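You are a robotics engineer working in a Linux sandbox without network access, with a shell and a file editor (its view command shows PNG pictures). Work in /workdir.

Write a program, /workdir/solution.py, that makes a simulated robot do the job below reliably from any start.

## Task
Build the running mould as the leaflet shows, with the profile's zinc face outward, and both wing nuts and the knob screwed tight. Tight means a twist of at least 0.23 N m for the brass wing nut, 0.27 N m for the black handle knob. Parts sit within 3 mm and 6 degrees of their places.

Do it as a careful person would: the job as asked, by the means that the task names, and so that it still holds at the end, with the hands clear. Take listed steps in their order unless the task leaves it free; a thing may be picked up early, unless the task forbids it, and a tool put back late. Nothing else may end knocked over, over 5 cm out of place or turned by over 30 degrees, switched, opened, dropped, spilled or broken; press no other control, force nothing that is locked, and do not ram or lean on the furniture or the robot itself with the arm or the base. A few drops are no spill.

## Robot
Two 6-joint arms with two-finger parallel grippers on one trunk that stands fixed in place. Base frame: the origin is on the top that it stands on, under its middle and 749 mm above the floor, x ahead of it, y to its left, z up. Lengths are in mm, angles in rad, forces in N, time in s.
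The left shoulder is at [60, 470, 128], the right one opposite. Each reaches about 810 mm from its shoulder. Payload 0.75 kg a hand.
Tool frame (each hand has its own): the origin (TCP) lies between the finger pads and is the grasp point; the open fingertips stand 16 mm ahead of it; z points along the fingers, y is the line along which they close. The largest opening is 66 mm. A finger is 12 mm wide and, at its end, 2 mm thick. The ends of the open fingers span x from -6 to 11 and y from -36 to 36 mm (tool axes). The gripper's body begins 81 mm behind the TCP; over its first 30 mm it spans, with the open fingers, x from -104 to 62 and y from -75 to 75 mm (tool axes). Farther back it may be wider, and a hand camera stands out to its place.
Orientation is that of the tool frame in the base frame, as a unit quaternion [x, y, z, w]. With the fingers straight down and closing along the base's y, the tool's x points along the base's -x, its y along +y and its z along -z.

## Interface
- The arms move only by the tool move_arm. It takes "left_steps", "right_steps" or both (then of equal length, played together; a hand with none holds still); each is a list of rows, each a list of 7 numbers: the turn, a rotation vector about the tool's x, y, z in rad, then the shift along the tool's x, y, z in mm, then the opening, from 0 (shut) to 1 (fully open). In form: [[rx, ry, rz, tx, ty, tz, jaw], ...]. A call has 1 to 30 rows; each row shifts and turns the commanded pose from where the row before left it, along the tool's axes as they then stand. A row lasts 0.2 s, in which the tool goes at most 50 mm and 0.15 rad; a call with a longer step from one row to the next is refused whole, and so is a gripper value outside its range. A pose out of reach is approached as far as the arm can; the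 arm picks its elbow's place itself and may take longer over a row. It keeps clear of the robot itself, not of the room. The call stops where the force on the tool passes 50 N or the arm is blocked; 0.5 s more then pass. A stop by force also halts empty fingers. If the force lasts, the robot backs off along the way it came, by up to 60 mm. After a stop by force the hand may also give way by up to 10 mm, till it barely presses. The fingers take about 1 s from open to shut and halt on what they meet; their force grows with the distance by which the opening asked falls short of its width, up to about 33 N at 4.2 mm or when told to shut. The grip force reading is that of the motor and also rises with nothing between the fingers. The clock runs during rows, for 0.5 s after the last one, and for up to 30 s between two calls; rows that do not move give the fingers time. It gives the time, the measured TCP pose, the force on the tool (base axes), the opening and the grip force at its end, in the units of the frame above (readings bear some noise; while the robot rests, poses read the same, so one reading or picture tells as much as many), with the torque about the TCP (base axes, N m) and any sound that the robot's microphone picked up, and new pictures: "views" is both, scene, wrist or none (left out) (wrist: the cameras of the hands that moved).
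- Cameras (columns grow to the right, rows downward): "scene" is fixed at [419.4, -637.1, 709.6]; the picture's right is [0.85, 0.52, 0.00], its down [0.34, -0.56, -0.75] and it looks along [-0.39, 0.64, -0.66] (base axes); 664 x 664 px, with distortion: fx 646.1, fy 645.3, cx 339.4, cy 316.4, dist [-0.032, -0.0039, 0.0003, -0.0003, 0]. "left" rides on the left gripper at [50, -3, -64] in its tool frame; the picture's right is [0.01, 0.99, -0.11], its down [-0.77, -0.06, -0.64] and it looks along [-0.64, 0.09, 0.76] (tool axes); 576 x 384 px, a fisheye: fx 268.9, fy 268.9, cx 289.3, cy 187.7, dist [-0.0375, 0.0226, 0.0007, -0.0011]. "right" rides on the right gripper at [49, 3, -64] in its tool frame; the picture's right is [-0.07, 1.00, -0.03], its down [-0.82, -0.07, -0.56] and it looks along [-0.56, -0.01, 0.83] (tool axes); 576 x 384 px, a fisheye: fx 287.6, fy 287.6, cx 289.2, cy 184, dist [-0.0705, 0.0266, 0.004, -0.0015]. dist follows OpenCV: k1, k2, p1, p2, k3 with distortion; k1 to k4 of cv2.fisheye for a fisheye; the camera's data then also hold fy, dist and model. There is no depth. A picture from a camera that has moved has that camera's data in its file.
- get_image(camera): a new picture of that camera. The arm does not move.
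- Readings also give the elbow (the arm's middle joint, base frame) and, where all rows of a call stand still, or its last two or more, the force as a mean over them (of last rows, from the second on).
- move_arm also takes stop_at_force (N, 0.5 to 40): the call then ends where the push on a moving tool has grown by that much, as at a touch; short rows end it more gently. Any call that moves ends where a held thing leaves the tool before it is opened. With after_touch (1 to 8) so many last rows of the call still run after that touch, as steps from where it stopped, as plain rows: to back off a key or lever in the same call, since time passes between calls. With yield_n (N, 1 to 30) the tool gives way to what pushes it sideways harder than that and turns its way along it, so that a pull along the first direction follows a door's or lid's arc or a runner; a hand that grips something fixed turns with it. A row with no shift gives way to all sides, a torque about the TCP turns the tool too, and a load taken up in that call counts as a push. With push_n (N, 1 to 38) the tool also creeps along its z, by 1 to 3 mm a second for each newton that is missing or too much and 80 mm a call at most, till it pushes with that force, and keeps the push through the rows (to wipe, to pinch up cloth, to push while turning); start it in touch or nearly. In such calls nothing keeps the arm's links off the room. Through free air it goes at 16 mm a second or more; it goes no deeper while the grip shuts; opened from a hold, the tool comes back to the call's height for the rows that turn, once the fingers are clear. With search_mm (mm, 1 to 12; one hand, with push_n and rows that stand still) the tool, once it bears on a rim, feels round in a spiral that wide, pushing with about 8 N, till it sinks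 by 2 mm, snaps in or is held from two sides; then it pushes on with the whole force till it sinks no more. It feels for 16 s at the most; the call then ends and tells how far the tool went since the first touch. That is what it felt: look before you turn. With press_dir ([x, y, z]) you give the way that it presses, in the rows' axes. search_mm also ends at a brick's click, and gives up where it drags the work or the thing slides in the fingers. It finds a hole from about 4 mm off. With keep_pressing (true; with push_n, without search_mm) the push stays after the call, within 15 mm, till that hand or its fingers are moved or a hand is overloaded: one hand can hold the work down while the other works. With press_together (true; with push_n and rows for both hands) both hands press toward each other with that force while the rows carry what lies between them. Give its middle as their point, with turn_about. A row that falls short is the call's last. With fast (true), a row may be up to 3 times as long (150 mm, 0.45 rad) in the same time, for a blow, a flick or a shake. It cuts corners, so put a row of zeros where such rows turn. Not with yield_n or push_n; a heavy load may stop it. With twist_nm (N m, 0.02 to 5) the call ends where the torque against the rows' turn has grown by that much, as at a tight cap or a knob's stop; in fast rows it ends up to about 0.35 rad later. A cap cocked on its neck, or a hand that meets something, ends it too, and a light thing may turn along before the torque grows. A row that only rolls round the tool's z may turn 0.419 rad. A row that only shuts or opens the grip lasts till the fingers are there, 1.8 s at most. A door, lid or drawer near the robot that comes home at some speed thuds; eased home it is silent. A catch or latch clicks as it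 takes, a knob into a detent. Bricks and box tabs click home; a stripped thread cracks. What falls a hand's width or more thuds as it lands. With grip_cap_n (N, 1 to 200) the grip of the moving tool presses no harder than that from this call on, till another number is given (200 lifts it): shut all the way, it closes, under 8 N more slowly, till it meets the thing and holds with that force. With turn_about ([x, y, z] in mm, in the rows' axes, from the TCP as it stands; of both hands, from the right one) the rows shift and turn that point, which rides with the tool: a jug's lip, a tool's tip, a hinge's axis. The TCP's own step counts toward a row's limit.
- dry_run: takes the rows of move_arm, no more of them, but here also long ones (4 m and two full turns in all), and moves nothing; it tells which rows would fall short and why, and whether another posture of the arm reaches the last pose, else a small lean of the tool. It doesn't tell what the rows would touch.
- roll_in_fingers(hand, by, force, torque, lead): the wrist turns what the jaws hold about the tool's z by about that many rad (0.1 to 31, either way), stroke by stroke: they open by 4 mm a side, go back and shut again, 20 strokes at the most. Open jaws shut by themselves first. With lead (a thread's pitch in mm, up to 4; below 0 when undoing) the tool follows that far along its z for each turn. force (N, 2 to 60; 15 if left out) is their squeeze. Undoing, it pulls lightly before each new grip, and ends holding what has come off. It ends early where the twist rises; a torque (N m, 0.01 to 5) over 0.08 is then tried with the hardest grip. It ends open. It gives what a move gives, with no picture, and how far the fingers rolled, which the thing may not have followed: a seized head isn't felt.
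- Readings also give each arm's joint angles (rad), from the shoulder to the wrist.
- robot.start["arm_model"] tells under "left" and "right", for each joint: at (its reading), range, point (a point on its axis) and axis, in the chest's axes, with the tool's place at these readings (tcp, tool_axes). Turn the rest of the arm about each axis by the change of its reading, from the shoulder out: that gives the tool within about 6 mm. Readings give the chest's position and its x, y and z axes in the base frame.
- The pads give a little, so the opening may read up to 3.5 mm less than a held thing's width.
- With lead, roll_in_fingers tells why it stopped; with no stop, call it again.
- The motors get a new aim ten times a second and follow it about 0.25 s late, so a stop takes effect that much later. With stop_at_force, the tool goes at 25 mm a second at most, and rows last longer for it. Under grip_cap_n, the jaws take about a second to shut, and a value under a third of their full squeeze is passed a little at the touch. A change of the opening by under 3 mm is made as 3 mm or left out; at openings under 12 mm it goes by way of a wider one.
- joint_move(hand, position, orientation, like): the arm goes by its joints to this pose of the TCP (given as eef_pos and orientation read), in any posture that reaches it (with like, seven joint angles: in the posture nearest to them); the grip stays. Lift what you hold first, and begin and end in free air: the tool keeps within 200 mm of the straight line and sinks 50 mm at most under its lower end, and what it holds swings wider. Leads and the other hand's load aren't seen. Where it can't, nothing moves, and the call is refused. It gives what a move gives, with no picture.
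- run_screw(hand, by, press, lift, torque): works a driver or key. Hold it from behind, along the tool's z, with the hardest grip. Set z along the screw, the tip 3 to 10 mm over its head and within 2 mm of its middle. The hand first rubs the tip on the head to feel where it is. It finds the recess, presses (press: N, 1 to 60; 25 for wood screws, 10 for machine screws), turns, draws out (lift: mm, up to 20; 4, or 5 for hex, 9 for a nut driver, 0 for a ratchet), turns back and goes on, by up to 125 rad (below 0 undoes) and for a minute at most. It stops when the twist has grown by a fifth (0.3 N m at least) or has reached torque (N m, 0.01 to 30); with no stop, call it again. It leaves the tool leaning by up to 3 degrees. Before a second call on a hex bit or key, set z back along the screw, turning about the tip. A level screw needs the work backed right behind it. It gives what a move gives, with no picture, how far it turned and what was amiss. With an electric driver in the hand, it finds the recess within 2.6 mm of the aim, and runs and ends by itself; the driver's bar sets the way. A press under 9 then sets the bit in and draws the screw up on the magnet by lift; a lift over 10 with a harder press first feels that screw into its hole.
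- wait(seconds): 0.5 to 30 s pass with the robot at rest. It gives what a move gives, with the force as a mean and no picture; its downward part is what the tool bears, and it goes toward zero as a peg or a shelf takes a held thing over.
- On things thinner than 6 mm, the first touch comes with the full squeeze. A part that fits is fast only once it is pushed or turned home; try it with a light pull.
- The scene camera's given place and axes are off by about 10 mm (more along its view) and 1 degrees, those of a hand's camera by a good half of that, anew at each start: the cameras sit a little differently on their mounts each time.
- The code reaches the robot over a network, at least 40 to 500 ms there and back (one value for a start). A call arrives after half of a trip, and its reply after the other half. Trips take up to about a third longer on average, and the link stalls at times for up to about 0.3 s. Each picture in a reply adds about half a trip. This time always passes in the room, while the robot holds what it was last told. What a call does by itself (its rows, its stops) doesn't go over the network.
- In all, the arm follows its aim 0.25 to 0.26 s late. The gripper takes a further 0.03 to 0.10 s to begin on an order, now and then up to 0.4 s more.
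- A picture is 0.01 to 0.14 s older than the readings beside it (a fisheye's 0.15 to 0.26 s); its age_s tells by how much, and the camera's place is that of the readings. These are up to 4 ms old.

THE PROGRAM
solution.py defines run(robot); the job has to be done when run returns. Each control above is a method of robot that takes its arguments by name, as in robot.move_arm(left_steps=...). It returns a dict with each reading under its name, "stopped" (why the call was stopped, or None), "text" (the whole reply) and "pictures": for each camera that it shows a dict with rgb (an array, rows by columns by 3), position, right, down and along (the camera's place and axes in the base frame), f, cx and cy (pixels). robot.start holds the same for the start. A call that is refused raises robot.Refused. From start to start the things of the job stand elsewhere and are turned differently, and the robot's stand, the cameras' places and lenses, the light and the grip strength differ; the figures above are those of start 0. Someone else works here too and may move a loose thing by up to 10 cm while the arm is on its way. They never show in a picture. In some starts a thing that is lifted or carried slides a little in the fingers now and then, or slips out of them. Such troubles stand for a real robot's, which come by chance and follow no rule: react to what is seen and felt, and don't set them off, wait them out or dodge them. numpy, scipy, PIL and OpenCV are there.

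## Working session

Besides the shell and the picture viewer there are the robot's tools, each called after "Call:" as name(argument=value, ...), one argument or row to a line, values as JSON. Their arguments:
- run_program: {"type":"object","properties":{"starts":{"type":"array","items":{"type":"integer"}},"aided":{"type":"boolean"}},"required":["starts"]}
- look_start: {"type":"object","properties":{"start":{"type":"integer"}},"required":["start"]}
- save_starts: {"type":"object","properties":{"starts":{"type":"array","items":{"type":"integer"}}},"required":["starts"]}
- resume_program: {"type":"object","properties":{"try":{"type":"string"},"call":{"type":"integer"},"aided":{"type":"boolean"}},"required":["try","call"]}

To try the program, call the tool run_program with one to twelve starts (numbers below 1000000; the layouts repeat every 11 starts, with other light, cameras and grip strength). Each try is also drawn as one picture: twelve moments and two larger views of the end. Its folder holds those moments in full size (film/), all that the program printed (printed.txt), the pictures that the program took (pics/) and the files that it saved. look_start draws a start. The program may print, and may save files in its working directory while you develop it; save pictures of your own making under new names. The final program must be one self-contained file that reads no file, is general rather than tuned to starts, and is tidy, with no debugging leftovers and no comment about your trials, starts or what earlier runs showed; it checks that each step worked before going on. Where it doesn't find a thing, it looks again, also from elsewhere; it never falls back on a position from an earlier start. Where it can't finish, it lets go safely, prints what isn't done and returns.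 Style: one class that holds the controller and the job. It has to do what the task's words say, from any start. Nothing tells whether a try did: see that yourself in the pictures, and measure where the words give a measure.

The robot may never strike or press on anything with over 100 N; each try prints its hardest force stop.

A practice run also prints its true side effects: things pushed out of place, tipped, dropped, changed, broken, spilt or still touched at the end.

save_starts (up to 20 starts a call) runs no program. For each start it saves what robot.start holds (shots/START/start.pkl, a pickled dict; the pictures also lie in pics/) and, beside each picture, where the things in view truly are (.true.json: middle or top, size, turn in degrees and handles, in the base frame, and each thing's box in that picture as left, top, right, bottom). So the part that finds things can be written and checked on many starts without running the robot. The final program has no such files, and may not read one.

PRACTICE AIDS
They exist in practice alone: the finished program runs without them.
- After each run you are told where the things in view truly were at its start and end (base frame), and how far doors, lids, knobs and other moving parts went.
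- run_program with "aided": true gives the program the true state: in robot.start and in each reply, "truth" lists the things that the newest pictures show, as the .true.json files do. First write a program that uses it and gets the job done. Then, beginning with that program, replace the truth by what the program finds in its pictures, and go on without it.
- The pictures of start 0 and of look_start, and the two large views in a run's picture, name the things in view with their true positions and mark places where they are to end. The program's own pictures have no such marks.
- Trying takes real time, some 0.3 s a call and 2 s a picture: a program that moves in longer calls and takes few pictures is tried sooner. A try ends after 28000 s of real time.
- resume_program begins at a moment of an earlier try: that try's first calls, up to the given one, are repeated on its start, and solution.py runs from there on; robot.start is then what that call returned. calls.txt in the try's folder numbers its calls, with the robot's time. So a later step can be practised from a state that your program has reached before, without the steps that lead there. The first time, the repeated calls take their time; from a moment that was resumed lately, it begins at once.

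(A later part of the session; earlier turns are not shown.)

```bash
cd /workdir && wc -l src/*.py && ls runs/037_start49 && cat runs/037_start49/err.txt | head -60 && cat runs/037_start49/log.txt | head -80
```

```text
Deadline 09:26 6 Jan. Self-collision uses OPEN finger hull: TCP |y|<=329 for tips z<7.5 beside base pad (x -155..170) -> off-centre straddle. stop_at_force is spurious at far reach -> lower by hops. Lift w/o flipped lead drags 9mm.
Thread torque rises ~0.3-0.8 Nm/rad after seat. Troubles seen: start19 stock slid 10mm; start12 plate left fingers twice at end of lift (fell back in slot).
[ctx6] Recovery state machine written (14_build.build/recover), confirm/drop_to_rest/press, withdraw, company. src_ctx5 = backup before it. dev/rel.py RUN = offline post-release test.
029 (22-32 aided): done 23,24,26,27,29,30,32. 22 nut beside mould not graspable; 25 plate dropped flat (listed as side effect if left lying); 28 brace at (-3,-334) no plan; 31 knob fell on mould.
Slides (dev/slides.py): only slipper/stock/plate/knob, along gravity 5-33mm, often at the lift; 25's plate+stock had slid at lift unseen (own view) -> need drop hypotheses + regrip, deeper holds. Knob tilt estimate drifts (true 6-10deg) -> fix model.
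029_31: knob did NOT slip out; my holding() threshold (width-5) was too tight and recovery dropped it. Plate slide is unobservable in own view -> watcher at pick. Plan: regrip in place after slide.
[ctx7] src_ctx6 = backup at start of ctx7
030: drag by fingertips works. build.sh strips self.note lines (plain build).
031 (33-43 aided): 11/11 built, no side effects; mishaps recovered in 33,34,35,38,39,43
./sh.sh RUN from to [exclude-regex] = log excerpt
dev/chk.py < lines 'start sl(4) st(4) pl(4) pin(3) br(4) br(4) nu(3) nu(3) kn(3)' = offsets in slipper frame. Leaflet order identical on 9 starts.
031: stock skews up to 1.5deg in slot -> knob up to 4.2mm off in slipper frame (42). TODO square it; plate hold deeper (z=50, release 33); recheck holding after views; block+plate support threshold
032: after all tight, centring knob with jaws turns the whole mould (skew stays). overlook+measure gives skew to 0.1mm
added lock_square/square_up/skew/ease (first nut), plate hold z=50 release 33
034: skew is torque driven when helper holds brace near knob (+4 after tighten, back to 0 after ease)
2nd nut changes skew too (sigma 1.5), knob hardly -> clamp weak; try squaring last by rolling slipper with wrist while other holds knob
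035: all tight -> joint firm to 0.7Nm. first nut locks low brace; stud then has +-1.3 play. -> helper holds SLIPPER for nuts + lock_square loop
036: helper on slipper end -> skew <=1.0 x4; square_up works. Next: cut memory peak (eval may run 12 parallel in 4GB)
SIFT tiled -> peak 280MB; flock removed from log.py
   19 src/00_head.py
  173 src/01_geom.py
  162 src/02_shapes.py
  233 src/03_edges.py
  122 src/04_calib.py
   77 src/05_job.py
  197 src/10_motion.py
  196 src/11_sight.py
  222 src/12_plan.py
  399 src/13_hand.py
  139 src/14_build.py
    3 src/99_run.py
 1942 total
calls.txt
ck_114.pkl
ck_120.pkl
ck_126.pkl
ck_132.pkl
ck_138.pkl
ck_144.pkl
ck_150.pkl
ck_156.pkl
ck_92.pkl
err.txt
film
film.png
log.txt
pics
printed.txt
solution.py
114 Traceback (most recent call last):
  File "solution.py", line 1928, in build
    self.advance()
    ~~~~~~~~~~~~^^
  File "solution.py", line 1866, in advance
    self.lay_slipper()
    ~~~~~~~~~~~~~~~~^^
  File "solution.py", line 1970, in g
    r=f(self,*a,**k);after(self,r,*a,**k);return r
  File "solution.py", line 1821, in lay_slipper
    self.shift(self.plan_aside(part))
    ~~~~~~~~~~^^^^^^^^^^^^^^^^^^^^^^^
  File "solution.py", line 1814, in shift
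    raise RuntimeError("no hand can move a part that has to be moved")
RuntimeError: no hand can move a part that has to be moved

120 Traceback (most recent call last):
  File "solution.py", line 1928, in build
    self.advance()
    ~~~~~~~~~~~~^^
  File "solution.py", line 1866, in advance
    self.lay_slipper()
    ~~~~~~~~~~~~~~~~^^
  File "solution.py", line 1970, in g
    r=f(self,*a,**k);after(self,r,*a,**k);return r
  File "solution.py", line 1821, in lay_slipper
    self.shift(self.plan_aside(part))
    ~~~~~~~~~~^^^^^^^^^^^^^^^^^^^^^^^
  File "solution.py", line 1814, in shift
    raise RuntimeError("no hand can move a part that has to be moved")
RuntimeError: no hand can move a part that has to be moved

126 Traceback (most recent call last):
  File "solution.py", line 1928, in build
    self.advance()
    ~~~~~~~~~~~~^^
  File "solution.py", line 1866, in advance
    self.lay_slipper()
    ~~~~~~~~~~~~~~~~^^
  File "solution.py", line 1970, in g
    r=f(self,*a,**k);after(self,r,*a,**k);return r
  File "solution.py", line 1821, in lay_slipper
    self.shift(self.plan_aside(part))
    ~~~~~~~~~~^^^^^^^^^^^^^^^^^^^^^^^
  File "solution.py", line 1814, in shift
    raise RuntimeError("no hand can move a part that has to be moved")
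RuntimeError: no hand can move a part that has to be moved

132 Traceback (most recent call last):
  File "solution.py", line 1928, in build
    self.advance()
    ~~~~~~~~~~~~^^
  File "solution.py", line 1866, in advance
    self.lay_slipper()
    ~~~~~~~~~~~~~~~~^^
  File "solution.py", line 1970, in g
    r=f(self,*a,**k);after(self,r,*a,**k);return r
  File "solution.py", line 1821, in lay_slipper
    self.shift(self.plan_aside(part))
    ~~~~~~~~~~^^^^^^^^^^^^^^^^^^^^^^^
  10 TRUE slipper [97.0, -110.0, 52.0] yaw 81.00 tilt 0
  10 TRUE stock [-41.0, 232.0, 52.0] yaw 113.00 tilt 0
  10 TRUE plate [54.0, 195.0, 49.0] yaw -80.00 tilt 0
  10 TRUE pin [71.0, 94.0, 34.0] yaw -55.00 tilt 0
  10 TRUE brace [145.0, -205.0, 1.0] yaw -174.00 tilt 0
  10 TRUE brace [-42.0, -332.0, 1.0] yaw 166.00 tilt 0
  10 TRUE nut [90.0, 45.0, 5.0] yaw 44.00 tilt 0
  10 TRUE nut [254.0, 150.0, 5.0] yaw 95.00 tilt 0
  10 TRUE knob [115.0, 212.0, 21.0] yaw 73.00 tilt 0
  10 TRUE block [57.0, 181.0, 7.0] yaw 100.00 tilt 0
  18 TRUE leaflet [-234.0, 42.0, 139.0] yaw 89.00 tilt 0
  92 bench -4.23
  92 find brace True [-40.0 -331.0 -4.8 166.5]
  92 find brace True [146.6 -204.0 -4.6 6.0]
  92 find slipper True [98.5 -108.6 -5.1 81.8]
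  92 find stock True [-13.5 150.4 -5.3 113.4]
  92 find block True [56.4 182.1 -4.6 99.9]
  92 find pin True [71.3 94.8 -0.9 -0.0]
  92 find plate True [54.8 195.9 -1.4 -80.6]
  92 find knob True [115.1 213.2 -4.5 0.0]
  92 find nut True [253.6 151.7 -4.5 95.0]
  92 find nut True [90.2 45.8 -4.1 44.5]
  92 scale 0.93
  92 == checkpoint set_up t 143.10 cpu 49
  114 site [200.0 60.0 -4.2 -130.0]
  114 MISHAP no hand can move a part that has to be moved
  114 == checkpoint mishap t 143.10 cpu 80
  120 site [200.0 60.0 -4.2 -130.0]
  120 MISHAP no hand can move a part that has to be moved
  120 == checkpoint mishap t 213.20 cpu 110
  126 site [200.0 60.0 -4.2 -130.0]
  126 MISHAP no hand can move a part that has to be moved
  126 == checkpoint mishap t 249.10 cpu 139
  132 site [200.0 60.0 -4.2 -130.0]
  132 MISHAP no hand can move a part that has to be moved
  132 == checkpoint mishap t 284.70 cpu 168
  138 site [200.0 60.0 -4.2 -130.0]
  138 MISHAP no hand can move a part that has to be moved
  138 == checkpoint mishap t 320.90 cpu 198
  144 site [200.0 60.0 -4.2 -130.0]
  144 MISHAP no hand can move a part that has to be moved
  144 == checkpoint mishap t 357.00 cpu 228
  150 site [200.0 60.0 -4.2 -130.0]
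  150 MISHAP no hand can move a part that has to be moved
  150 == checkpoint mishap t 393.40 cpu 259
  156 site [200.0 60.0 -4.2 -130.0]
  156 MISHAP no hand can move a part that has to be moved
  156 == checkpoint mishap t 430.00 cpu 291
  162 rss 272
```

```bash
cd /workdir && cat src/12_plan.py
```

```text
    # ------------------------------------------------------------ choosing grips and places

    def sized(self, pose):
        return rigid(pose[:3, :3], self.scale * pose[:3, 3])

    def seat(self, step):
        """Where a step's part belongs, as the slipper and the stock now stand."""
        hosts = self.mould + self.site[len(self.mould):]
        a, b = (carry(hosts[host].pose @ self.sized(step.seat), (self.scale * x, 0, 0))
                for host, x in zip(step.hosts, (-HOLES, HOLES)))
        return at(*(a + b) / 2, np.arctan2(b[1] - a[1], b[0] - a[0]))

    def grasps(self, part, touch=None):
        """Tool poses in the part's frame, each with a mark against it."""
        touch = touch or part.kind
        for (rank, hold), spin, tilt in product(enumerate(touch.holds), touch.spins, touch.tilts):
            pinch = rigid(rot(2, spin) @ DOWN @ rot(1, tilt), self.scale * np.array(hold) + (0, 0, 5 * abs(tilt)))
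            grasp = pinch @ at(-PADS[0, 3], 0, touch.beyond - TIPS)
            if np.all(distance_to(part, carry(part.pose @ grasp, PALM_BALLS[:, :3])) > PALM_BALLS[:, 3] + 3):
                yield grasp, 0.15 * ((rank + 1) // 2) + 1.5 * abs(tilt)

    def awkwardness(self, arm, tool, part, lift, turns=(0,)):
        """How hard it is to bring a hand straight down to a pose at a part, and turn it there: from 0 to infinity."""
        low, high = self.posture(arm, at(z=5) @ tool), self.posture(arm, at(z=lift) @ tool)
        if low is None or high is None or stride(low - high) > 250 + 2 * lift:
            return np.inf
        turned = [low + turn * ROLL for turn in turns]
        if not (self.allowed(arm, turned[0]) and self.allowed(arm, turned[-1])):
            return np.inf
        gap = self.scale * part.kind.width + 2 * SIDE_GAP
        room = self.room(np.vstack([self.balls(arm, q, gap)[:-4] for q in turned + [(low + high) / 2, high]]), [part],
                         MAST_BALLS + (0, 0, 0, 12))
        if room < 0 or self.meets_base(arm, low):
            return np.inf
        mishaps = sum(norm(differ(tool, pose) / np.repeat([130, 0.15], 3)) < 1 for pose in arm.mishaps)
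        return 5 * max(0, 0.9 - high[2])**2 + max(0, abs(low[5]) - 2.6) + 3 * np.exp(-room / 1.5) + 0.5 * mishaps

    def meets_base(self, arm, q):
        """Whether the robot would hold the hand off the arm's own base in this posture, or just beyond it."""
        tool, key = forward(q), (arm.name, *q.round(2))
        near = norm(tool[:2, 3]) < 215 or (-280 < tool[0, 3] < 0 and abs(tool[1, 3]) < 175)
        if near and key not in self.held_off:
            beyond = inverse(at(*-8 * unit(tool[:2, 3]), -10) @ tool)
            way = [self.command(arm, q) for q in np.linspace(arm.q, beyond, 12)]
            self.held_off[key] = "last pose" in self.robot.dry_run(**{arm.name + "_steps": self.rows(arm, way)})["text"]
        return self.held_off.get(key, False)

    def plan(self, part, seats, lift=0, arms=None):
        """The best way to take a part where it stands and lower it onto one of the seats, or None."""
        best, known = Record(cost=99), {}

        def rate(arm, tool, lift):
            key = (arm.name, lift, *tool.round(2).ravel())
            if key not in known:
                known[key] = self.awkwardness(arm, tool, part, lift)
            return known[key]

        for (grasp, mark), arm in product(sorted(self.grasps(part), key=lambda pair: pair[1]), arms or self.arms):
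            wrist = carry(grasp, (0, 0, -HAND)) + lift * UP
            for seat in seats if mark < best.cost - 0.1 else ():
                if norm(carry(seat, wrist) - arm.base[:3, 3]) < REACH:
                    cost = mark + rate(arm, part.pose @ grasp, 60)
                    cost += rate(arm, seat @ grasp, lift + 25) if cost < best.cost - 0.1 else np.inf
                    if cost < best.cost:
                        best = Record(cost=cost, part=part, arm=arm, grasp=grasp, seat=seat)
        return best if best.cost < 99 else None

    def plan_step(self, step, part, arms=None):
        seats = [self.seat(step) @ at(z=step.release, yaw=turn) for turn in part.kind.alike]
        return self.plan(part, seats, self.scale * step.entries[0] - step.release, arms)

    def plan_screwing(self, step, part):
        """Which hand turns a part on its stud, from which posture, and how the other holds the mould; or None."""
        stud, best, stroke = self.seat(step), Record(cost=99), np.linspace(0, STROKE + 0.3, 7)
        handles = [(self.mould[0], SLIPPER_ENDS, 0)] * (part.name == "nut")
        handles += [(brace, brace.kind, len(handles)) for brace in self.mould if brace.name == "brace"]
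        holds = sorted(((fault + mark / 4 + 2 * np.exp(-norm((handle.pose @ grasp - stud)[:2, 3]) / 60), handle, grasp)
                        for handle, touch, fault in handles for grasp, mark in self.grasps(handle, touch)), key=first)
        height = TIPS + self.scale * part.kind.holds[0][2] + (3.5 if part.name == "nut" else -part.kind.beyond)
        for arm in self.arms:
            helper, turns = self.other(arm), []
            for yaw in ANY_TURN:
                tool = stud @ rigid(rot(2, yaw) @ DOWN, (0, 0, height))
                if (cost := self.awkwardness(arm, tool, part, 40, stroke)) < best.cost:
                    q = inverse(inv(arm.base) @ tool)
                    turns.append((cost, tool, np.vstack([self.balls(arm, q + turn * ROLL, OPEN) for turn in stroke])))
            for mark, handle, grasp in holds if turns else ():
                if mark + min(turn[0] for turn in turns) < best.cost - 0.1:
                    mark += self.awkwardness(helper, handle.pose @ grasp, handle, handle.kind.hover + 7)
                    for cost, tool, swept in turns if mark < best.cost else ():
                        room = apart(self.balls(helper, inverse(inv(helper.base) @ handle.pose @ grasp), handle.kind.width), swept)
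                        if room > 15 and (cost := cost + mark + 2 * np.exp(-room / 12)) < best.cost:
                            best = Record(cost=cost, arm=arm, start=inv(stud) @ tool, hold=Record(arm=helper, part=handle, grasp=grasp))
        return best if best.cost < 99 else None

    def on_bench(self, points):
        """How far points lie within the part of the bench that was seen."""
        return -(points[..., :2] @ self.bench_edges[:, :2].T + self.bench_edges[:, 2]).max(-1)

    def stake_out(self, pose):
        self.site = [new_part(name, self.scale, pose) for name in ("slipper", "stock")]
        self.site += [new_part("brace", self.scale, pose @ self.sized(brace_seat(side, 0))) for side in (-1, 1)]

    def in_the_way(self, part):
        """Whether a loose part stands on the site, or so near that the mould would keep the hand from it."""
        if part.name not in ("stock", "brace", "nut", "knob") or among(part, self.mould):
            return False
        site = self.site[:{"stock": 1, "brace": 2}.get(part.name, 4)]
        return any(distance_to(thing, carry(part.pose, part.solid.spots)).min() < 10
                   or distance_to(thing, middle(part)[None]) < 48 for thing in site)

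    def plan_aside(self, part, step=None):
        """A plan that sets a part down clear of the site, and where it can be taken to a step's seat; or None."""
        home, spots, fitting = part.pose, [], []
        shoulder = self.nearest(middle(part)).base[:2, 3]
        for x, y, yaw in RANDOM.uniform((-120, -340, 0), (340, 340, 2 * np.pi), (700, 3)):
            part.pose, far = at(x, y, self.bench, yaw), norm((x, y) - shoulder)
            balls = cloud(part.solid, part.pose)
            if far < 680 and self.on_bench(balls).min() > 15 and abs(balls[:, 1]).max() < 355 and not self.in_the_way(part):
                spots.append((min(45, self.room(balls, [part])) - max(0, far - 560) / 8, part.pose))
        for room, part.pose in sorted(spots, key=lambda spot: -spot[0]):
            if room > 5 and len(fitting) < 12 and (not step or (onward := self.plan_step(step, part)) and onward.cost < 2.5):
                fitting.append(part.pose)
        part.pose = home
        return self.plan(part, fitting)

    def plan_slide(self, part, touch, spots):
        """A plan that slides a part to the first possible spot, touching it elsewhere than at its holds; or None."""
        part.kind = touch
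        plan = next(filter(None, (self.plan(part, [spot]) for spot in spots)), None)
        part.kind = KINDS[part.name]
        return plan

    def plan_drag(self, part, step):
        """A plan that slides a brace away from an arm's base, to where it can be picked up; or None."""
        home, spots = part.pose, []
        away = unit((middle(part) - self.nearest(middle(part)).base[:3, 3]) * (1, 1, 0))
        for length, turn in product((70, 100, 130), (0, 0.5, -0.5, 1, -1, 1.5, -1.5)):
            way = [at(*share * length * rot(2, turn) @ away) @ home for share in (0.25, 0.5, 0.75, 1)]
            balls, part.pose = np.vstack([cloud(part.solid, pose) for pose in way]), way[-1]
            if self.room(balls, [part]) > 5 and self.on_bench(middle(part)) > 50 and (onward := self.plan_step(step, part)):
                spots.append((onward.cost + length / 500, part.pose))
        part.pose = home
        return self.plan_slide(part, BRACE_BACK, [spot for _, spot in sorted(spots, key=first)])

    def rehearsal(self, site):
        """The costs, one by one, of building the mould with the slipper at this pose."""
        slipper, hands = self.named("slipper")[0], {part.name: self.nearest(middle(part)) for part in self.parts}
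        for part in filter(self.in_the_way, self.parts):
            part.pose = AWAY
            yield 1 + (part.name != "nut")
        if site is not slipper.pose:
            yield 1.5 + price(self.plan(slipper, [site]))
        slipper.pose, self.mould = site, [slipper]
        for step in STEPS:
            plan = cheapest(self.plan_step(step, part) for part in self.named(step.kind))
            if plan is None:
                part = min(self.named(step.kind), key=lambda part: part.pose[2, 3])
                if part.pose is not AWAY:
                    yield 1 if part.name == "brace" or not part.kind.foot and self.plan(part, [part.pose]) else np.inf
                part.pose = self.seat(step)
                plan = self.plan_step(step, part, [hands[part.name]])
            if plan is None:
                yield 4
                plan = self.plan_step(step, part)
            yield price(plan)
            plan.part.pose = plan.seat
            self.mould.append(plan.part)
            if step.twist:
                yield price(self.plan_screwing(step, plan.part))

    def rehearse(self, site, limit):
        """What it would cost to build the mould at a site, reckoned no further than the limit."""
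        poses, total = [part.pose for part in self.parts], 0
        self.stake_out(site)
        for cost in self.rehearsal(site):
            if (total := total + cost) >= limit:
                break
        place(self.parts, poses)
        self.mould = []
        return total

    def choose_site(self):
        """A pose for the slipper at which the mould has room and every part can be brought to it."""
        slipper = self.named("slipper")[0]
        sites = np.array([at(x, y, self.bench, yaw) for x, y, yaw in product(
            range(-40, 341, 15), range(-180, 181, 15), np.radians(range(0, 360, 10)))])

        def spread_out(points):
            return self.scale * np.array(points) @ sites[:, :3, :3].transpose(0, 2, 1) + sites[:, None, :3, 3]

        def strain(points, name, reach):
            shoulder = self.nearest(middle(self.named(name)[0])).base[:3, 3]
            return ((norm((spread_out(points) - shoulder)[..., :2], axis=2) - reach).clip(0) / 50)**2

        cost = (strain([(0, 0, 0), (70, -12, 0)], "pin", 500).sum(1)
                + strain([(82, 44, 0), (82, -44, 0)], "brace", 520).clip(0, 1.2).sum(1)
                + strain([(0, STUD_Y, 0), (0, -STUD_Y, 0), (STUD_X, 0, 0)], "knob", 480).clip(0, 1.2).sum(1))
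        feet = spread_out([(0, 100, 0), (0, -100, 0), (216, 0, 0)])
        studs = spread_out([(0, STUD_Y, 0), (0, -STUD_Y, 0), (STUD_X, 0, 0), (70, 0, 0)])
        keep = (cost < 7) & (self.on_bench(feet).min(1) > 0) & (norm(studs[..., :2], axis=2).min(1) > 85)
        sites, cost = sites[keep], cost[keep]
        border = spread_out([(x, y, 10) for x in (-20, 20) for y in range(-110, 111, 20)]
                            + [(x, y, 10) for x in range(-42, 229, 18) for y in (9, -9 - 14 * (x > 0))])
        room = norm(border[..., :2], axis=2).min(1) - 63
        for thing in self.fixtures + self.named("block"):
            room = np.minimum(room, distance_to(thing, border.reshape(-1, 3)).reshape(border.shape[:2]).min(1))
        tight = np.where(room > 6, 2 * np.exp(-room / 10), np.inf)
        for part in self.named("nut") + self.named("brace") + self.named("knob"):
            cost += norm((border - middle(part))[..., :2], axis=2).min(1) < 48
        order = np.argsort(cost + tight + RANDOM.uniform(0, 0.7, len(cost)))
        trials, best = [(tight[k], sites[k]) for k in order[:300] if tight[k] < np.inf], (np.inf, None)
        self.stake_out(slipper.pose)
        if self.room(cloud(self.site[1].solid, slipper.pose), [p for p in self.parts if p.name != "block"]) > 20:
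            trials.insert(0, (0, slipper.pose))
        for rank, (mark, site) in enumerate(trials):
            if rank < 100 or best[0] > 8:
                best = min(best, (mark + self.rehearse(site, best[0] - mark + 0.01), site), key=first)
        if best[1] is None:
            raise RuntimeError("there is no room to build the mould")
        self.stake_out(best[1])
        return best[1]
```

```bash
cd /workdir && cat src/00_head.py src/01_geom.py src/02_shapes.py src/05_job.py
```

```text
"""Builds the plasterer's running mould.

The hand cameras first calibrate both arms on the grain of the bench. Every part is then found
and followed by fitting the edges of its shape to the pictures, on the bench and in the fingers.
Lengths are in mm, angles in rad, and poses are 4 x 4 matrices in the base frame.
"""
from contextlib import suppress
from itertools import islice, product
from types import SimpleNamespace as Record

import cv2
import numpy as np
from numpy.linalg import inv, norm
from scipy.spatial import ConvexHull
from scipy.spatial.distance import cdist
from scipy.spatial.transform import Rotation

RANDOM = np.random.default_rng(0)

# ---------------------------------------------------------------- poses


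def rot(axis, angle):
    """Rotation matrix about axis 0, 1 or 2."""
    c, s = np.cos(angle), np.sin(angle)
    i, j = (axis + 1) % 3, (axis + 2) % 3
    R = np.eye(3)
    R[i, i], R[i, j], R[j, i], R[j, j] = c, -s, s, c
    return R


def rigid(R, p):
    T = np.eye(4)
    T[:3, :3], T[:3, 3] = R, p
    return T


def at(x=0.0, y=0.0, z=0.0, yaw=0.0):
    return rigid(rot(2, yaw), (x, y, z))


def carry(T, points):
    return np.asarray(points, float) @ T[:3, :3].T + T[:3, 3]


def nudge(T, step):
    """T shifted by step[:3] and turned about its own origin by step[3:]."""
    return rigid(Rotation.from_rotvec(step[3:]).as_matrix() @ T[:3, :3], T[:3, 3] + step[:3])


def differ(A, B):
    """The step that nudges B to A."""
    return np.r_[A[:3, 3] - B[:3, 3], Rotation.from_matrix(A[:3, :3] @ B[:3, :3].T).as_rotvec()]


def first(pair):
    return pair[0]


def unit(v):
    return v / (norm(v, axis=-1, keepdims=True) + 1e-12)


def yaw_of(T):
    return np.arctan2(T[1, 0], T[0, 0])


def wrap(angle):
    return (angle + np.pi) % (2 * np.pi) - np.pi


# ---------------------------------------------------------------- cameras


def project(lens, points):
    """Pixels, in a hand's fisheye, of points that are given in its frame."""
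    x, y, z = points[..., 0], points[..., 1], points[..., 2]
    k = [float(c) for c in lens["dist"]]
    r = np.hypot(x, y) + 1e-6
    t = np.arctan2(r, z)
    s = t * t
    gain = np.where(t < 1.35, t * (1 + s * (k[0] + s * (k[1] + s * (k[2] + s * k[3])))), 9) / r
    return np.stack([lens["cx"] + lens["f"] * gain * x, lens["cy"] + lens["fy"] * gain * y], -1)


def pixels_of(view, points):
    return project(view.lens, (points - view.T[:3, 3].astype(points.dtype)) @ view.T[:3, :3].astype(points.dtype))


def camera_pose(lens):
    u, _, v = np.linalg.svd(np.array([lens["right"], lens["down"], lens["along"]]).T)
    return rigid(u @ v, lens["position"])


def sample(image, pixels):
    """Bilinear samples at a two-dimensional array of pixels; zero outside the picture."""
    return cv2.remap(image, pixels.astype(np.float32), None, cv2.INTER_LINEAR)


def blur(image, sigma):
    return cv2.GaussianBlur(image, (0, 0), sigma)


def level_grid(low, high, z, step):
    """Points of a level rectangle; x runs along the columns."""
    x, y = np.meshgrid(np.arange(low[0], high[0], step), np.arange(low[1], high[1], step))
    return np.dstack([x, y, np.full(x.shape, z)]).astype(np.float32)


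# ---------------------------------------------------------------- an arm, in its shoulder's frame

UPPER_ARM, FOREARM, HAND = np.array([59.55, 0.0, 300.0]), 300.0, 199.75
REACH = 600.0                                            # from the shoulder to the wrist
LOW = np.array([-3.0, -1.75, 0.4, -2.2, 0.3, -3.0])
HIGH = np.array([3.0, 1.18, 3.0, 2.2, 2.15, 3.0])
SAG = np.array([0, 2.2, 3.0, 12.0, 12.0, 0]) / 1000      # rad per N m
SLACK = np.array([16, 45, 0, 20, 0, 20]) / 1000          # a turn that gets a joint past its friction
ROLL, STROKE = np.eye(6)[5], np.pi + 0.3                 # the last joint, and the turn it makes to drive a nut
PITCH = np.array([0, 1, 1, 0, 1, 0])                     # the joints that turn as the hand rises or sinks
PARKED = np.array([0, -0.4, 1.6, 0, 1.8, 0])
OPEN, MARGIN = 66.0, 18.0                                # the jaws' widest opening; room to keep on the way
SIDE_GAP = 6.0                                           # room between a part and each finger that passes it
DOWN = rot(1, np.pi)
TIPS, PADS = 15.5, at(3.5, 0, 8)                         # the fingertips and the pads' middle, in the tool's frame


def skeleton(q):
    """Tool pose, a point on each joint's axis, and the axes, at the joint angles q."""
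    waist = rot(2, q[0])
    elbow = waist @ rot(1, q[1]) @ UPPER_ARM
    fore = waist @ rot(1, q[1] + q[2]) @ rot(2, q[3])
    wrist = elbow + FOREARM * fore[:, 2]
    tool = fore @ rot(1, q[4]) @ rot(2, q[5])
    points = np.array([0 * elbow, 0 * elbow, elbow, wrist, wrist, wrist])
    axes = np.array([waist[:, 2], waist[:, 1], waist[:, 1], fore[:, 2], fore[:, 1], tool[:, 2]])
    return rigid(tool, wrist + HAND * tool[:, 2]), points, axes


def forward(q):
    return skeleton(q)[0]


def inverse(T):
    """Elbow-up joint angles of a tool pose; the arm is stretched toward one out of reach."""
    wrist = T[:3, 3] - HAND * T[:3, 2]
    upper, crook = norm(UPPER_ARM), np.arctan2(UPPER_ARM[0], UPPER_ARM[2])
    bend = np.arccos(np.clip((wrist @ wrist - upper**2 - FOREARM**2) / (2 * upper * FOREARM), -1, 1))
    waist = np.arctan2(wrist[1], wrist[0])
    lean = np.arctan2(norm(wrist[:2]), wrist[2])
    lean -= np.arctan2(FOREARM * np.sin(bend), upper + FOREARM * np.cos(bend))
    M = (rot(2, waist) @ rot(1, lean + bend)).T @ T[:3, :3]
    return np.array([waist, lean - crook, bend + crook, np.arctan2(M[1, 2], M[0, 2]),
                     np.arccos(np.clip(M[2, 2], -1, 1)), np.arctan2(M[2, 1], -M[2, 0])])


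def stride(turns):
    """About how far the hand goes for these turns of the joints."""
    return norm(turns * (450, 450, 350, 200, 200, 130))


def weight_torque(q, load=0.0):
    """Torque (N m) on each joint from the arm's weight and a load (kg) in the fingers."""
    T, points, axes = skeleton(q)
    masses = ((2, 0.8, 0.6 * points[2]), (3, 0.75, 0.45 * points[2] + 0.55 * points[3]),
              (6, 0.9, carry(T, (-10, 0, -120))), (6, load, T[:3, 3]))
    torque = np.zeros(6)
    for n, mass, centre in masses:
        lever = centre - points[:n]
        torque[:n] += 9.81e-3 * mass * (lever[:, 0] * axes[:n, 1] - lever[:, 1] * axes[:n, 0])
    return torque


# Balls (x, y, z, radius) that cover a shut finger and the rest of the hand, in the tool's frame, and the mast.
FINGER_BALLS = np.array([(0.5, 1.5, 13, 2.7), (6.5, 1.5, 13, 2.7), (0, 3, 5, 4), (8, 3, 5, 4), (0, 5, -7, 6),
                         (10, 5, -7, 6), (1, 8, -22, 9), (12, 8, -22, 9), (7, 14, -44, 21), (7, 18, -64, 26),
                         (0, 20, -100, 28)])
PALM_BALLS = np.array([(0, 50, -105, 28), (0, -50, -105, 28), (54, 0, -70, 20), (42, 0, -98, 22), (0, 0, -115, 38),
                       (-55, 0, -125, 25), (-88, 0, -112, 35), (0, 0, -160, 40), (0, 0, -200, 48)], float)
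MAST_BALLS = np.array([(0, 0, z, 52) for z in (0, 25, 50)] + [(-0.28 * (z - 60), 0, z, 32) for z in range(90, 700, 30)])


def arm_balls(q, gap):
    """Balls that cover the hand and, as the last ten, the forearm and the upper arm."""
    T, (_, _, elbow, wrist, _, _), _ = skeleton(q)
    finger = FINGER_BALLS + (0, gap / 2, 0, 0)
    hand = np.vstack([finger, finger * (1, -1, 1, 1), PALM_BALLS])
    hand[:, :3] = carry(T, hand[:, :3])
    share = np.arange(6)[:, None] / 6
    links = np.vstack([elbow + share * (wrist - elbow), (1 - share[1:5]) * elbow])
    return np.vstack([hand, np.hstack([links, np.full((10, 1), 44)])])


# ---------------------------------------------------------------- shapes


def box(xs, ys, zs):
    return np.array(list(product(xs, ys, zs)), float)


def prism(outline, half):
    """An outline in x and z, drawn out along y."""
    return np.array([(x, y, z) for x, z in outline for y in (-half, half)], float)


def turned(profile, x=0.0, y=0.0):
    """A profile of (radius, z), turned about an upright axis."""
    angles = np.arange(24) * np.pi / 12
    return np.array([(x + r * np.cos(a), y + r * np.sin(a), z) for r, z in profile for a in angles])


def stud(x, y, foot, top):
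    return turned([(3, foot), (3, top - 1.5), (2, top)], x, y)


def shape(pieces, holes=(), spacing=3.0, crease=0.45):
    """A solid made of convex pieces, with sample points along its edges and its holes' rims.

    An edge that bends by less than the crease shows only where it is the solid's outline."""
    hulls = [ConvexHull(piece) for piece in pieces]
    planes = [np.unique(hull.equations.round(4), axis=0) for hull in hulls]
    rows = []
    for hull in hulls:
        for face, k in product(range(len(hull.simplices)), range(3)):
            other = hull.neighbors[face, k]
            one, two = hull.equations[face, :3], hull.equations[other, :3]
            if face < other and one @ two < 0.9995:
                a, b = hull.points[np.delete(hull.simplices[face], k)]
                count = max(1, round(norm(b - a) / spacing))
                rows += [(a + (b - a) * (i + 0.5) / count, unit(b - a), one, two) for i in range(count)]
    rows = np.array(rows)
    rounded = (rows[:, 2] * rows[:, 3]).sum(1) > np.cos(crease)
    angles = (np.arange(24)[:, None, None] + 0.5) * np.pi / 12
    probes = rows[:, 0] + 0.2 * (np.cos(angles) * rows[:, 2] + np.sin(angles) * np.cross(rows[:, 1], rows[:, 2]))
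    buried = np.any([(probes @ p[:, :3].T + p[:, 3] < 0).all(2) for p in planes], 0).sum(0)
    real = (buried < 24) & (rounded | (buried != 12))
    rows, rounded = list(rows[real]), list(rounded[real])
    for centre, radius, normal in holes:
        side = np.roll(normal, 1)
        for a in angles.ravel():
            spoke = np.cos(a) * side + np.sin(a) * np.cross(normal, side)
            rows.append((centre + radius * spoke, np.cross(normal, spoke), normal, normal))
            rounded.append(False)
    rows, corners = np.array(rows, float), np.vstack(pieces)
    spots = rows[np.unique(rows[:, 0] // (4 * spacing), axis=0, return_index=True)[1], 0]
    return Record(pieces=pieces, planes=planes, points=rows[:, 0], tangents=rows[:, 1], normals=rows[:, 2:],
                  rounded=np.array(rounded), spots=spots, low=corners.min(0), high=corners.max(0),
                  boxes=np.array([(piece.min(0), piece.max(0)) for piece in pieces]))


def resized(solid, scale):
    lengths = {key: scale * getattr(solid, key) for key in ("points", "spots", "low", "high", "boxes")}
    return Record(**{**vars(solid), **lengths, "planes": [planes * (1, 1, 1, scale) for planes in solid.planes]})


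def middle(thing):
    return carry(thing.pose, (thing.solid.low + thing.solid.high) / 2)


def among(thing, things):
    return any(thing is other for other in things)


def cloud(solid, pose):
    """Small balls along a solid's edges."""
    return np.hstack([carry(pose, solid.spots), np.ones((len(solid.spots), 1))])


def apart(balls, others):
    return (cdist(balls[:, :3], others[:, :3]) - others[:, 3] - balls[:, 3:]).min()


def distance_to(thing, points):
    """Distance of each point from the boxes round a thing's pieces."""
    local = ((points - thing.pose[:3, 3]) @ thing.pose[:3, :3])[:, None]
    outside = np.maximum(thing.solid.boxes[:, 0] - local, local - thing.solid.boxes[:, 1])
    return (norm(outside.clip(0), axis=2) + outside.max(2).clip(None, 0)).min(1)


def blocked(solid, points, eye, margin):
    """Which lines of sight from the points to the eye pass through the solid (all in its frame)."""
    ray = eye - points + 1e-9
    a, b = (solid.low - margin - points) / ray, (solid.high + margin - points) / ray
    near = np.flatnonzero(np.minimum(a, b).max(1).clip(0) < np.maximum(a, b).min(1).clip(None, 1))
    hit = np.zeros(len(points), bool)
    for planes in solid.planes if len(near) else ():
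        start = points[near] @ planes[:, :3].T + planes[:, 3] - margin
        rate = ray[near] @ planes[:, :3].T + 1e-12
        cross = -start / rate
        hit[near] |= np.where(rate < 0, cross, 0).max(1).clip(0) < np.where(rate > 0, cross, 1).min(1).clip(None, 1)
    return hit


TOP, LAP, BRACE = 85.0, 45.0, 12.0    # top of slipper and stock, floor of their joint, a brace's thickness
STUD_X, STUD_Y, HOLES = 165.0, 88.0, 93.5
UP = np.array([0.0, 0.0, 1.0])


def slipper_shape():
    half = prism([(9.7, LAP), (110, LAP), (110, TOP - 6), (104, TOP), (11.8, TOP), (9.7, TOP - 4)], 20)[:, (1, 0, 2)]
    return shape([box((-20, 20), (-110, 110), (0, LAP)), half, half * (1, -1, 1),
                  box((-18, 18), (70.5, 104), (TOP, TOP + BRACE)),
                  stud(0, -STUD_Y, TOP, 108), stud(0, STUD_Y, TOP + BRACE, 120)])


def stock_shape():
    spans = [(-42, 0, -21, 0), (-21, LAP, 21, LAP), (21, 0, 48, 0), (48, 21, 131, 59), (131, 59, 149, 59),
             (149, 59, 174, 39), (174, 39, 188, 10), (188, 10, 196, 0.1), (196, 0, 226, 0)]
    board = [prism([(a, u), (b, v), (b, TOP), (a, TOP)], 9) for a, u, b, v in spans]
    lips = [np.vstack([box(xs, (-23, -15), (0, 75)), box(xs, (-23, -17.7), (80,))]) for xs in ((23.5, 42.5), (197, 216))]
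    spacers = [box(xs, (-15, -9), (0, 80)) for xs in ((23.5, 32), (207.5, 216))]
    return shape(board + lips + spacers + [stud(STUD_X, 0, TOP, 121)], [((0, 0, TOP), 4, UP)])


def plate_shape():
    spans = [(-85.5, 0, -75, 0), (-75, 12, -20, 19), (-20, 19, -3, 25), (-3, 25, 11.5, 42), (11.5, 50, 26, 50),
             (26, 42, 44, 37), (44, 37, 59, 23), (59, 23, 70, 4), (70, 0, 85.5, 0)]
    sheet = [prism([(a, u), (b, v), (b, 80), (a, 80)], 2.5) for a, u, b, v in spans]
    return shape(sheet + [box((-68, -36), (-2.5, 2.5), (80, 107))],
                 [((-52, 2.5 * side, 97.5), 3.5, np.array([0.0, side, 0.0])) for side in (-1, 1)])


def nut_shape():
    wing = prism([(4.5, 0.5), (8, 0.5), (15.8, 9), (15.8, 19), (11, 19), (4.5, 9)], 2)
    return shape([turned([(8, 0), (8, 9)]), wing, wing * (-1, 1, 1)], [((0, 0, 9), 2.8, UP)], 1.2)


def knob_shape():
    neck, ball = [(11.8, 0), (11.8, 16), (11, 22)], [(11, 22), (17, 31), (19, 42), (15, 51), (4, 55)]
    return shape([turned(neck), turned(ball)], spacing=2.0, crease=1.0)


def finger_shape(side):
    blade = [(x, y, 15.5) for x in (-2, 9) for y in (0, 2.5)]
    blade += [(-10.5, 6, -42), (25.5, 6, -42), (-10.5, 21, -42), (23, 21, -42)]
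    knuckle = blade[4:] + [(-13, 9.4, -75), (31, 7.3, -55), (-13, 32, -75), (24, 32, -46), (27, 32, -62), (-13, 32, -46)]
    return shape([np.array(piece, float) * (1, side, 1) for piece in (blade, knuckle)])


SHAPES = {
    "slipper": slipper_shape(),
    "stock": stock_shape(),
    "plate": plate_shape(),
    "pin": shape([turned([(2.2, 0), (3.85, 4), (3.85, 58)]), turned([(8.85, 58), (8.85, 73.7)])], spacing=2.0),
    "brace": shape([box((-107.5, 107.5), (-13, 13), (0, BRACE))], [((x, 0, BRACE), 3.75, UP) for x in (-HOLES, HOLES)]),
    "nut": nut_shape(),
    "knob": knob_shape(),
    "block": shape([box((-115, 115), (-22, 22), (0, 24))]),
}
ARM_BASE = shape([box((-100, 100), (-45, 45), (-128, -120)), box((-72, 72), (-72, 72), (-128, -120)),
                  box((-58, 58), (-58, 58), (-128, 35)), box((-182, 0), (-42, 42), (-128, -50))], spacing=50)
LEAFLET, LEAFLET_LEAN = shape([box((-230, 230), (0, 80), (0, 325))], spacing=50), rigid(rot(0, -0.6), (0, 0, 0))
FINGERS = {side: finger_shape(side) for side in (-1, 1)}


# ---------------------------------------------------------------- the job

HALF_TURNS, ANY_TURN = np.arange(2) * np.pi, np.arange(12) * np.pi / 6
AWAY = at(z=-1000)
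TILTS = np.radians([0, 10, -10, 20, -20, 30, -30])


def kind(rim, least, foot=0, guesses=(0,), width=0, mass=0, holds=(), spins=HALF_TURNS, tilts=TILTS, alike=(0,), beyond=0,
         hover=38, keys=((0, 0, 0),), fork=0):
    """How a kind of part is found and held.

    rim: height of the edges it is sought by; least: the support that shows it; foot: height at which it stands;
    guesses: turns that its rim doesn't tell apart; holds: where it is pinched, with the hand at one of the spins
    and tilts, and the fingertips so far beyond; hover: how high over its hold the hand takes aim; alike: turns that
    leave it as it was; keys: the points that have to meet their places in the mould; fork: how much wider than the
    part the jaws are that spin it."""
    return Record(**locals())


KINDS = {
    "brace": kind(BRACE, 0.55, width=26, mass=0.04, holds=[(x, 0, 1.5) for x in (0, 20, -20, 40, -40, 62, -62)], alike=HALF_TURNS,
                  keys=[(-HOLES, 0, 0), (HOLES, 0, 0)]),
    "slipper": kind(TOP, 0.45, guesses=HALF_TURNS, width=40, mass=0.4, holds=[(0, 0, 34)], hover=50,
                    spins=HALF_TURNS + np.pi / 2, tilts=(0,)),
    "stock": kind(TOP, 0.45, guesses=HALF_TURNS, width=18, mass=0.15, holds=[(x, 0, 52) for x in (90, 78, 102)],
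                  keys=[(0, 0, 0), (0, 0, LAP)]),
    "block": kind(24, 0.45),
    "pin": kind(73.7, 0.5, foot=4, width=17.7, mass=0.01, holds=[(0, 0, 60)], spins=ANY_TURN, alike=ANY_TURN),
    "plate": kind(80, 0.35, foot=4, width=5, mass=0.06, holds=[(-7, 0, 50)], hover=50, keys=[(-82, 0, 0), (82, 0, 0)]),
    "knob": kind(42, 0.45, width=38, mass=0.04, holds=[(0, 0, 42)], spins=ANY_TURN, alike=ANY_TURN, beyond=13, fork=-5.5),
    "nut": kind(9, 0.3, guesses=ANY_TURN[:6], width=16, mass=0.02, holds=[(0, 0, 1)], alike=ANY_TURN, fork=2.5),
}
KIT = ("brace", "brace", "slipper", "stock", "block", "pin", "plate", "knob", "nut", "nut")
BRACE_BACK = kind(BRACE, 0.55, width=54, holds=[(x, 0, BRACE) for x in (0, 25, -25, 48, -48, 68, -68)],
                  spins=HALF_TURNS + np.pi / 2)
SLIPPER_ENDS = kind(TOP, 0.45, width=40, holds=[(0, y, 66) for y in (100, -100, 40, -40)], spins=HALF_TURNS + np.pi / 2)
STOCK_STUD = kind(TOP, 0.45, width=6, holds=[(STUD_X, 0, TOP + 2 * BRACE + 3)])


def new_part(name, scale, pose=at()):
    return Record(name=name, kind=KINDS[name], solid=resized(SHAPES[name], scale), pose=pose)


def place(parts, poses):
    for part, pose in zip(parts, poses):
        part.pose = pose


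def price(plan):
    return plan.cost if plan else np.inf


def cheapest(plans):
    return min(plans, key=price, default=None)


def brace_seat(side, z):
    return at(STUD_X / 2, side * STUD_Y / 2, z, np.arctan2(-side * STUD_Y, STUD_X))


def stage(name, kind, seat, hosts, entries, aside=0.0, release=0.0, twist=0.0):
    """One of the leaflet's steps after the slipper.

    seat: the part's pose in the mould; hosts: what carries its two ends (0 the slipper, 1 the stock); entries: the
    heights over the seat at which it enters something; aside: how far toward a chamfer it is aimed; release: the
    height from which it slides home by itself; twist: how tight it is screwed, in N m."""
    return Record(**locals())


STEPS = [stage("stock", "stock", at(), (0, 0), (TOP, TOP - LAP)),
         stage("pin", "pin", at(z=TOP - 58), (1, 1), (58,)),
         stage("profile plate", "plate", at(119.7, -12, 4), (1, 1), (81,), aside=-1, release=33),
         stage("low brace", "brace", brace_seat(-1, TOP), (0, 1), (36, 23)),
         stage("high brace", "brace", brace_seat(1, TOP + BRACE), (0, 1), (24,)),
         stage("low wing nut", "nut", at(0, -STUD_Y, TOP + BRACE), (0, 0), (11,), twist=0.23),
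         stage("high wing nut", "nut", at(0, STUD_Y, TOP + 2 * BRACE), (0, 0), (11,), twist=0.23),
         stage("knob", "knob", at(STUD_X, 0, TOP + 2 * BRACE), (1, 1), (12,), twist=0.27)]
```

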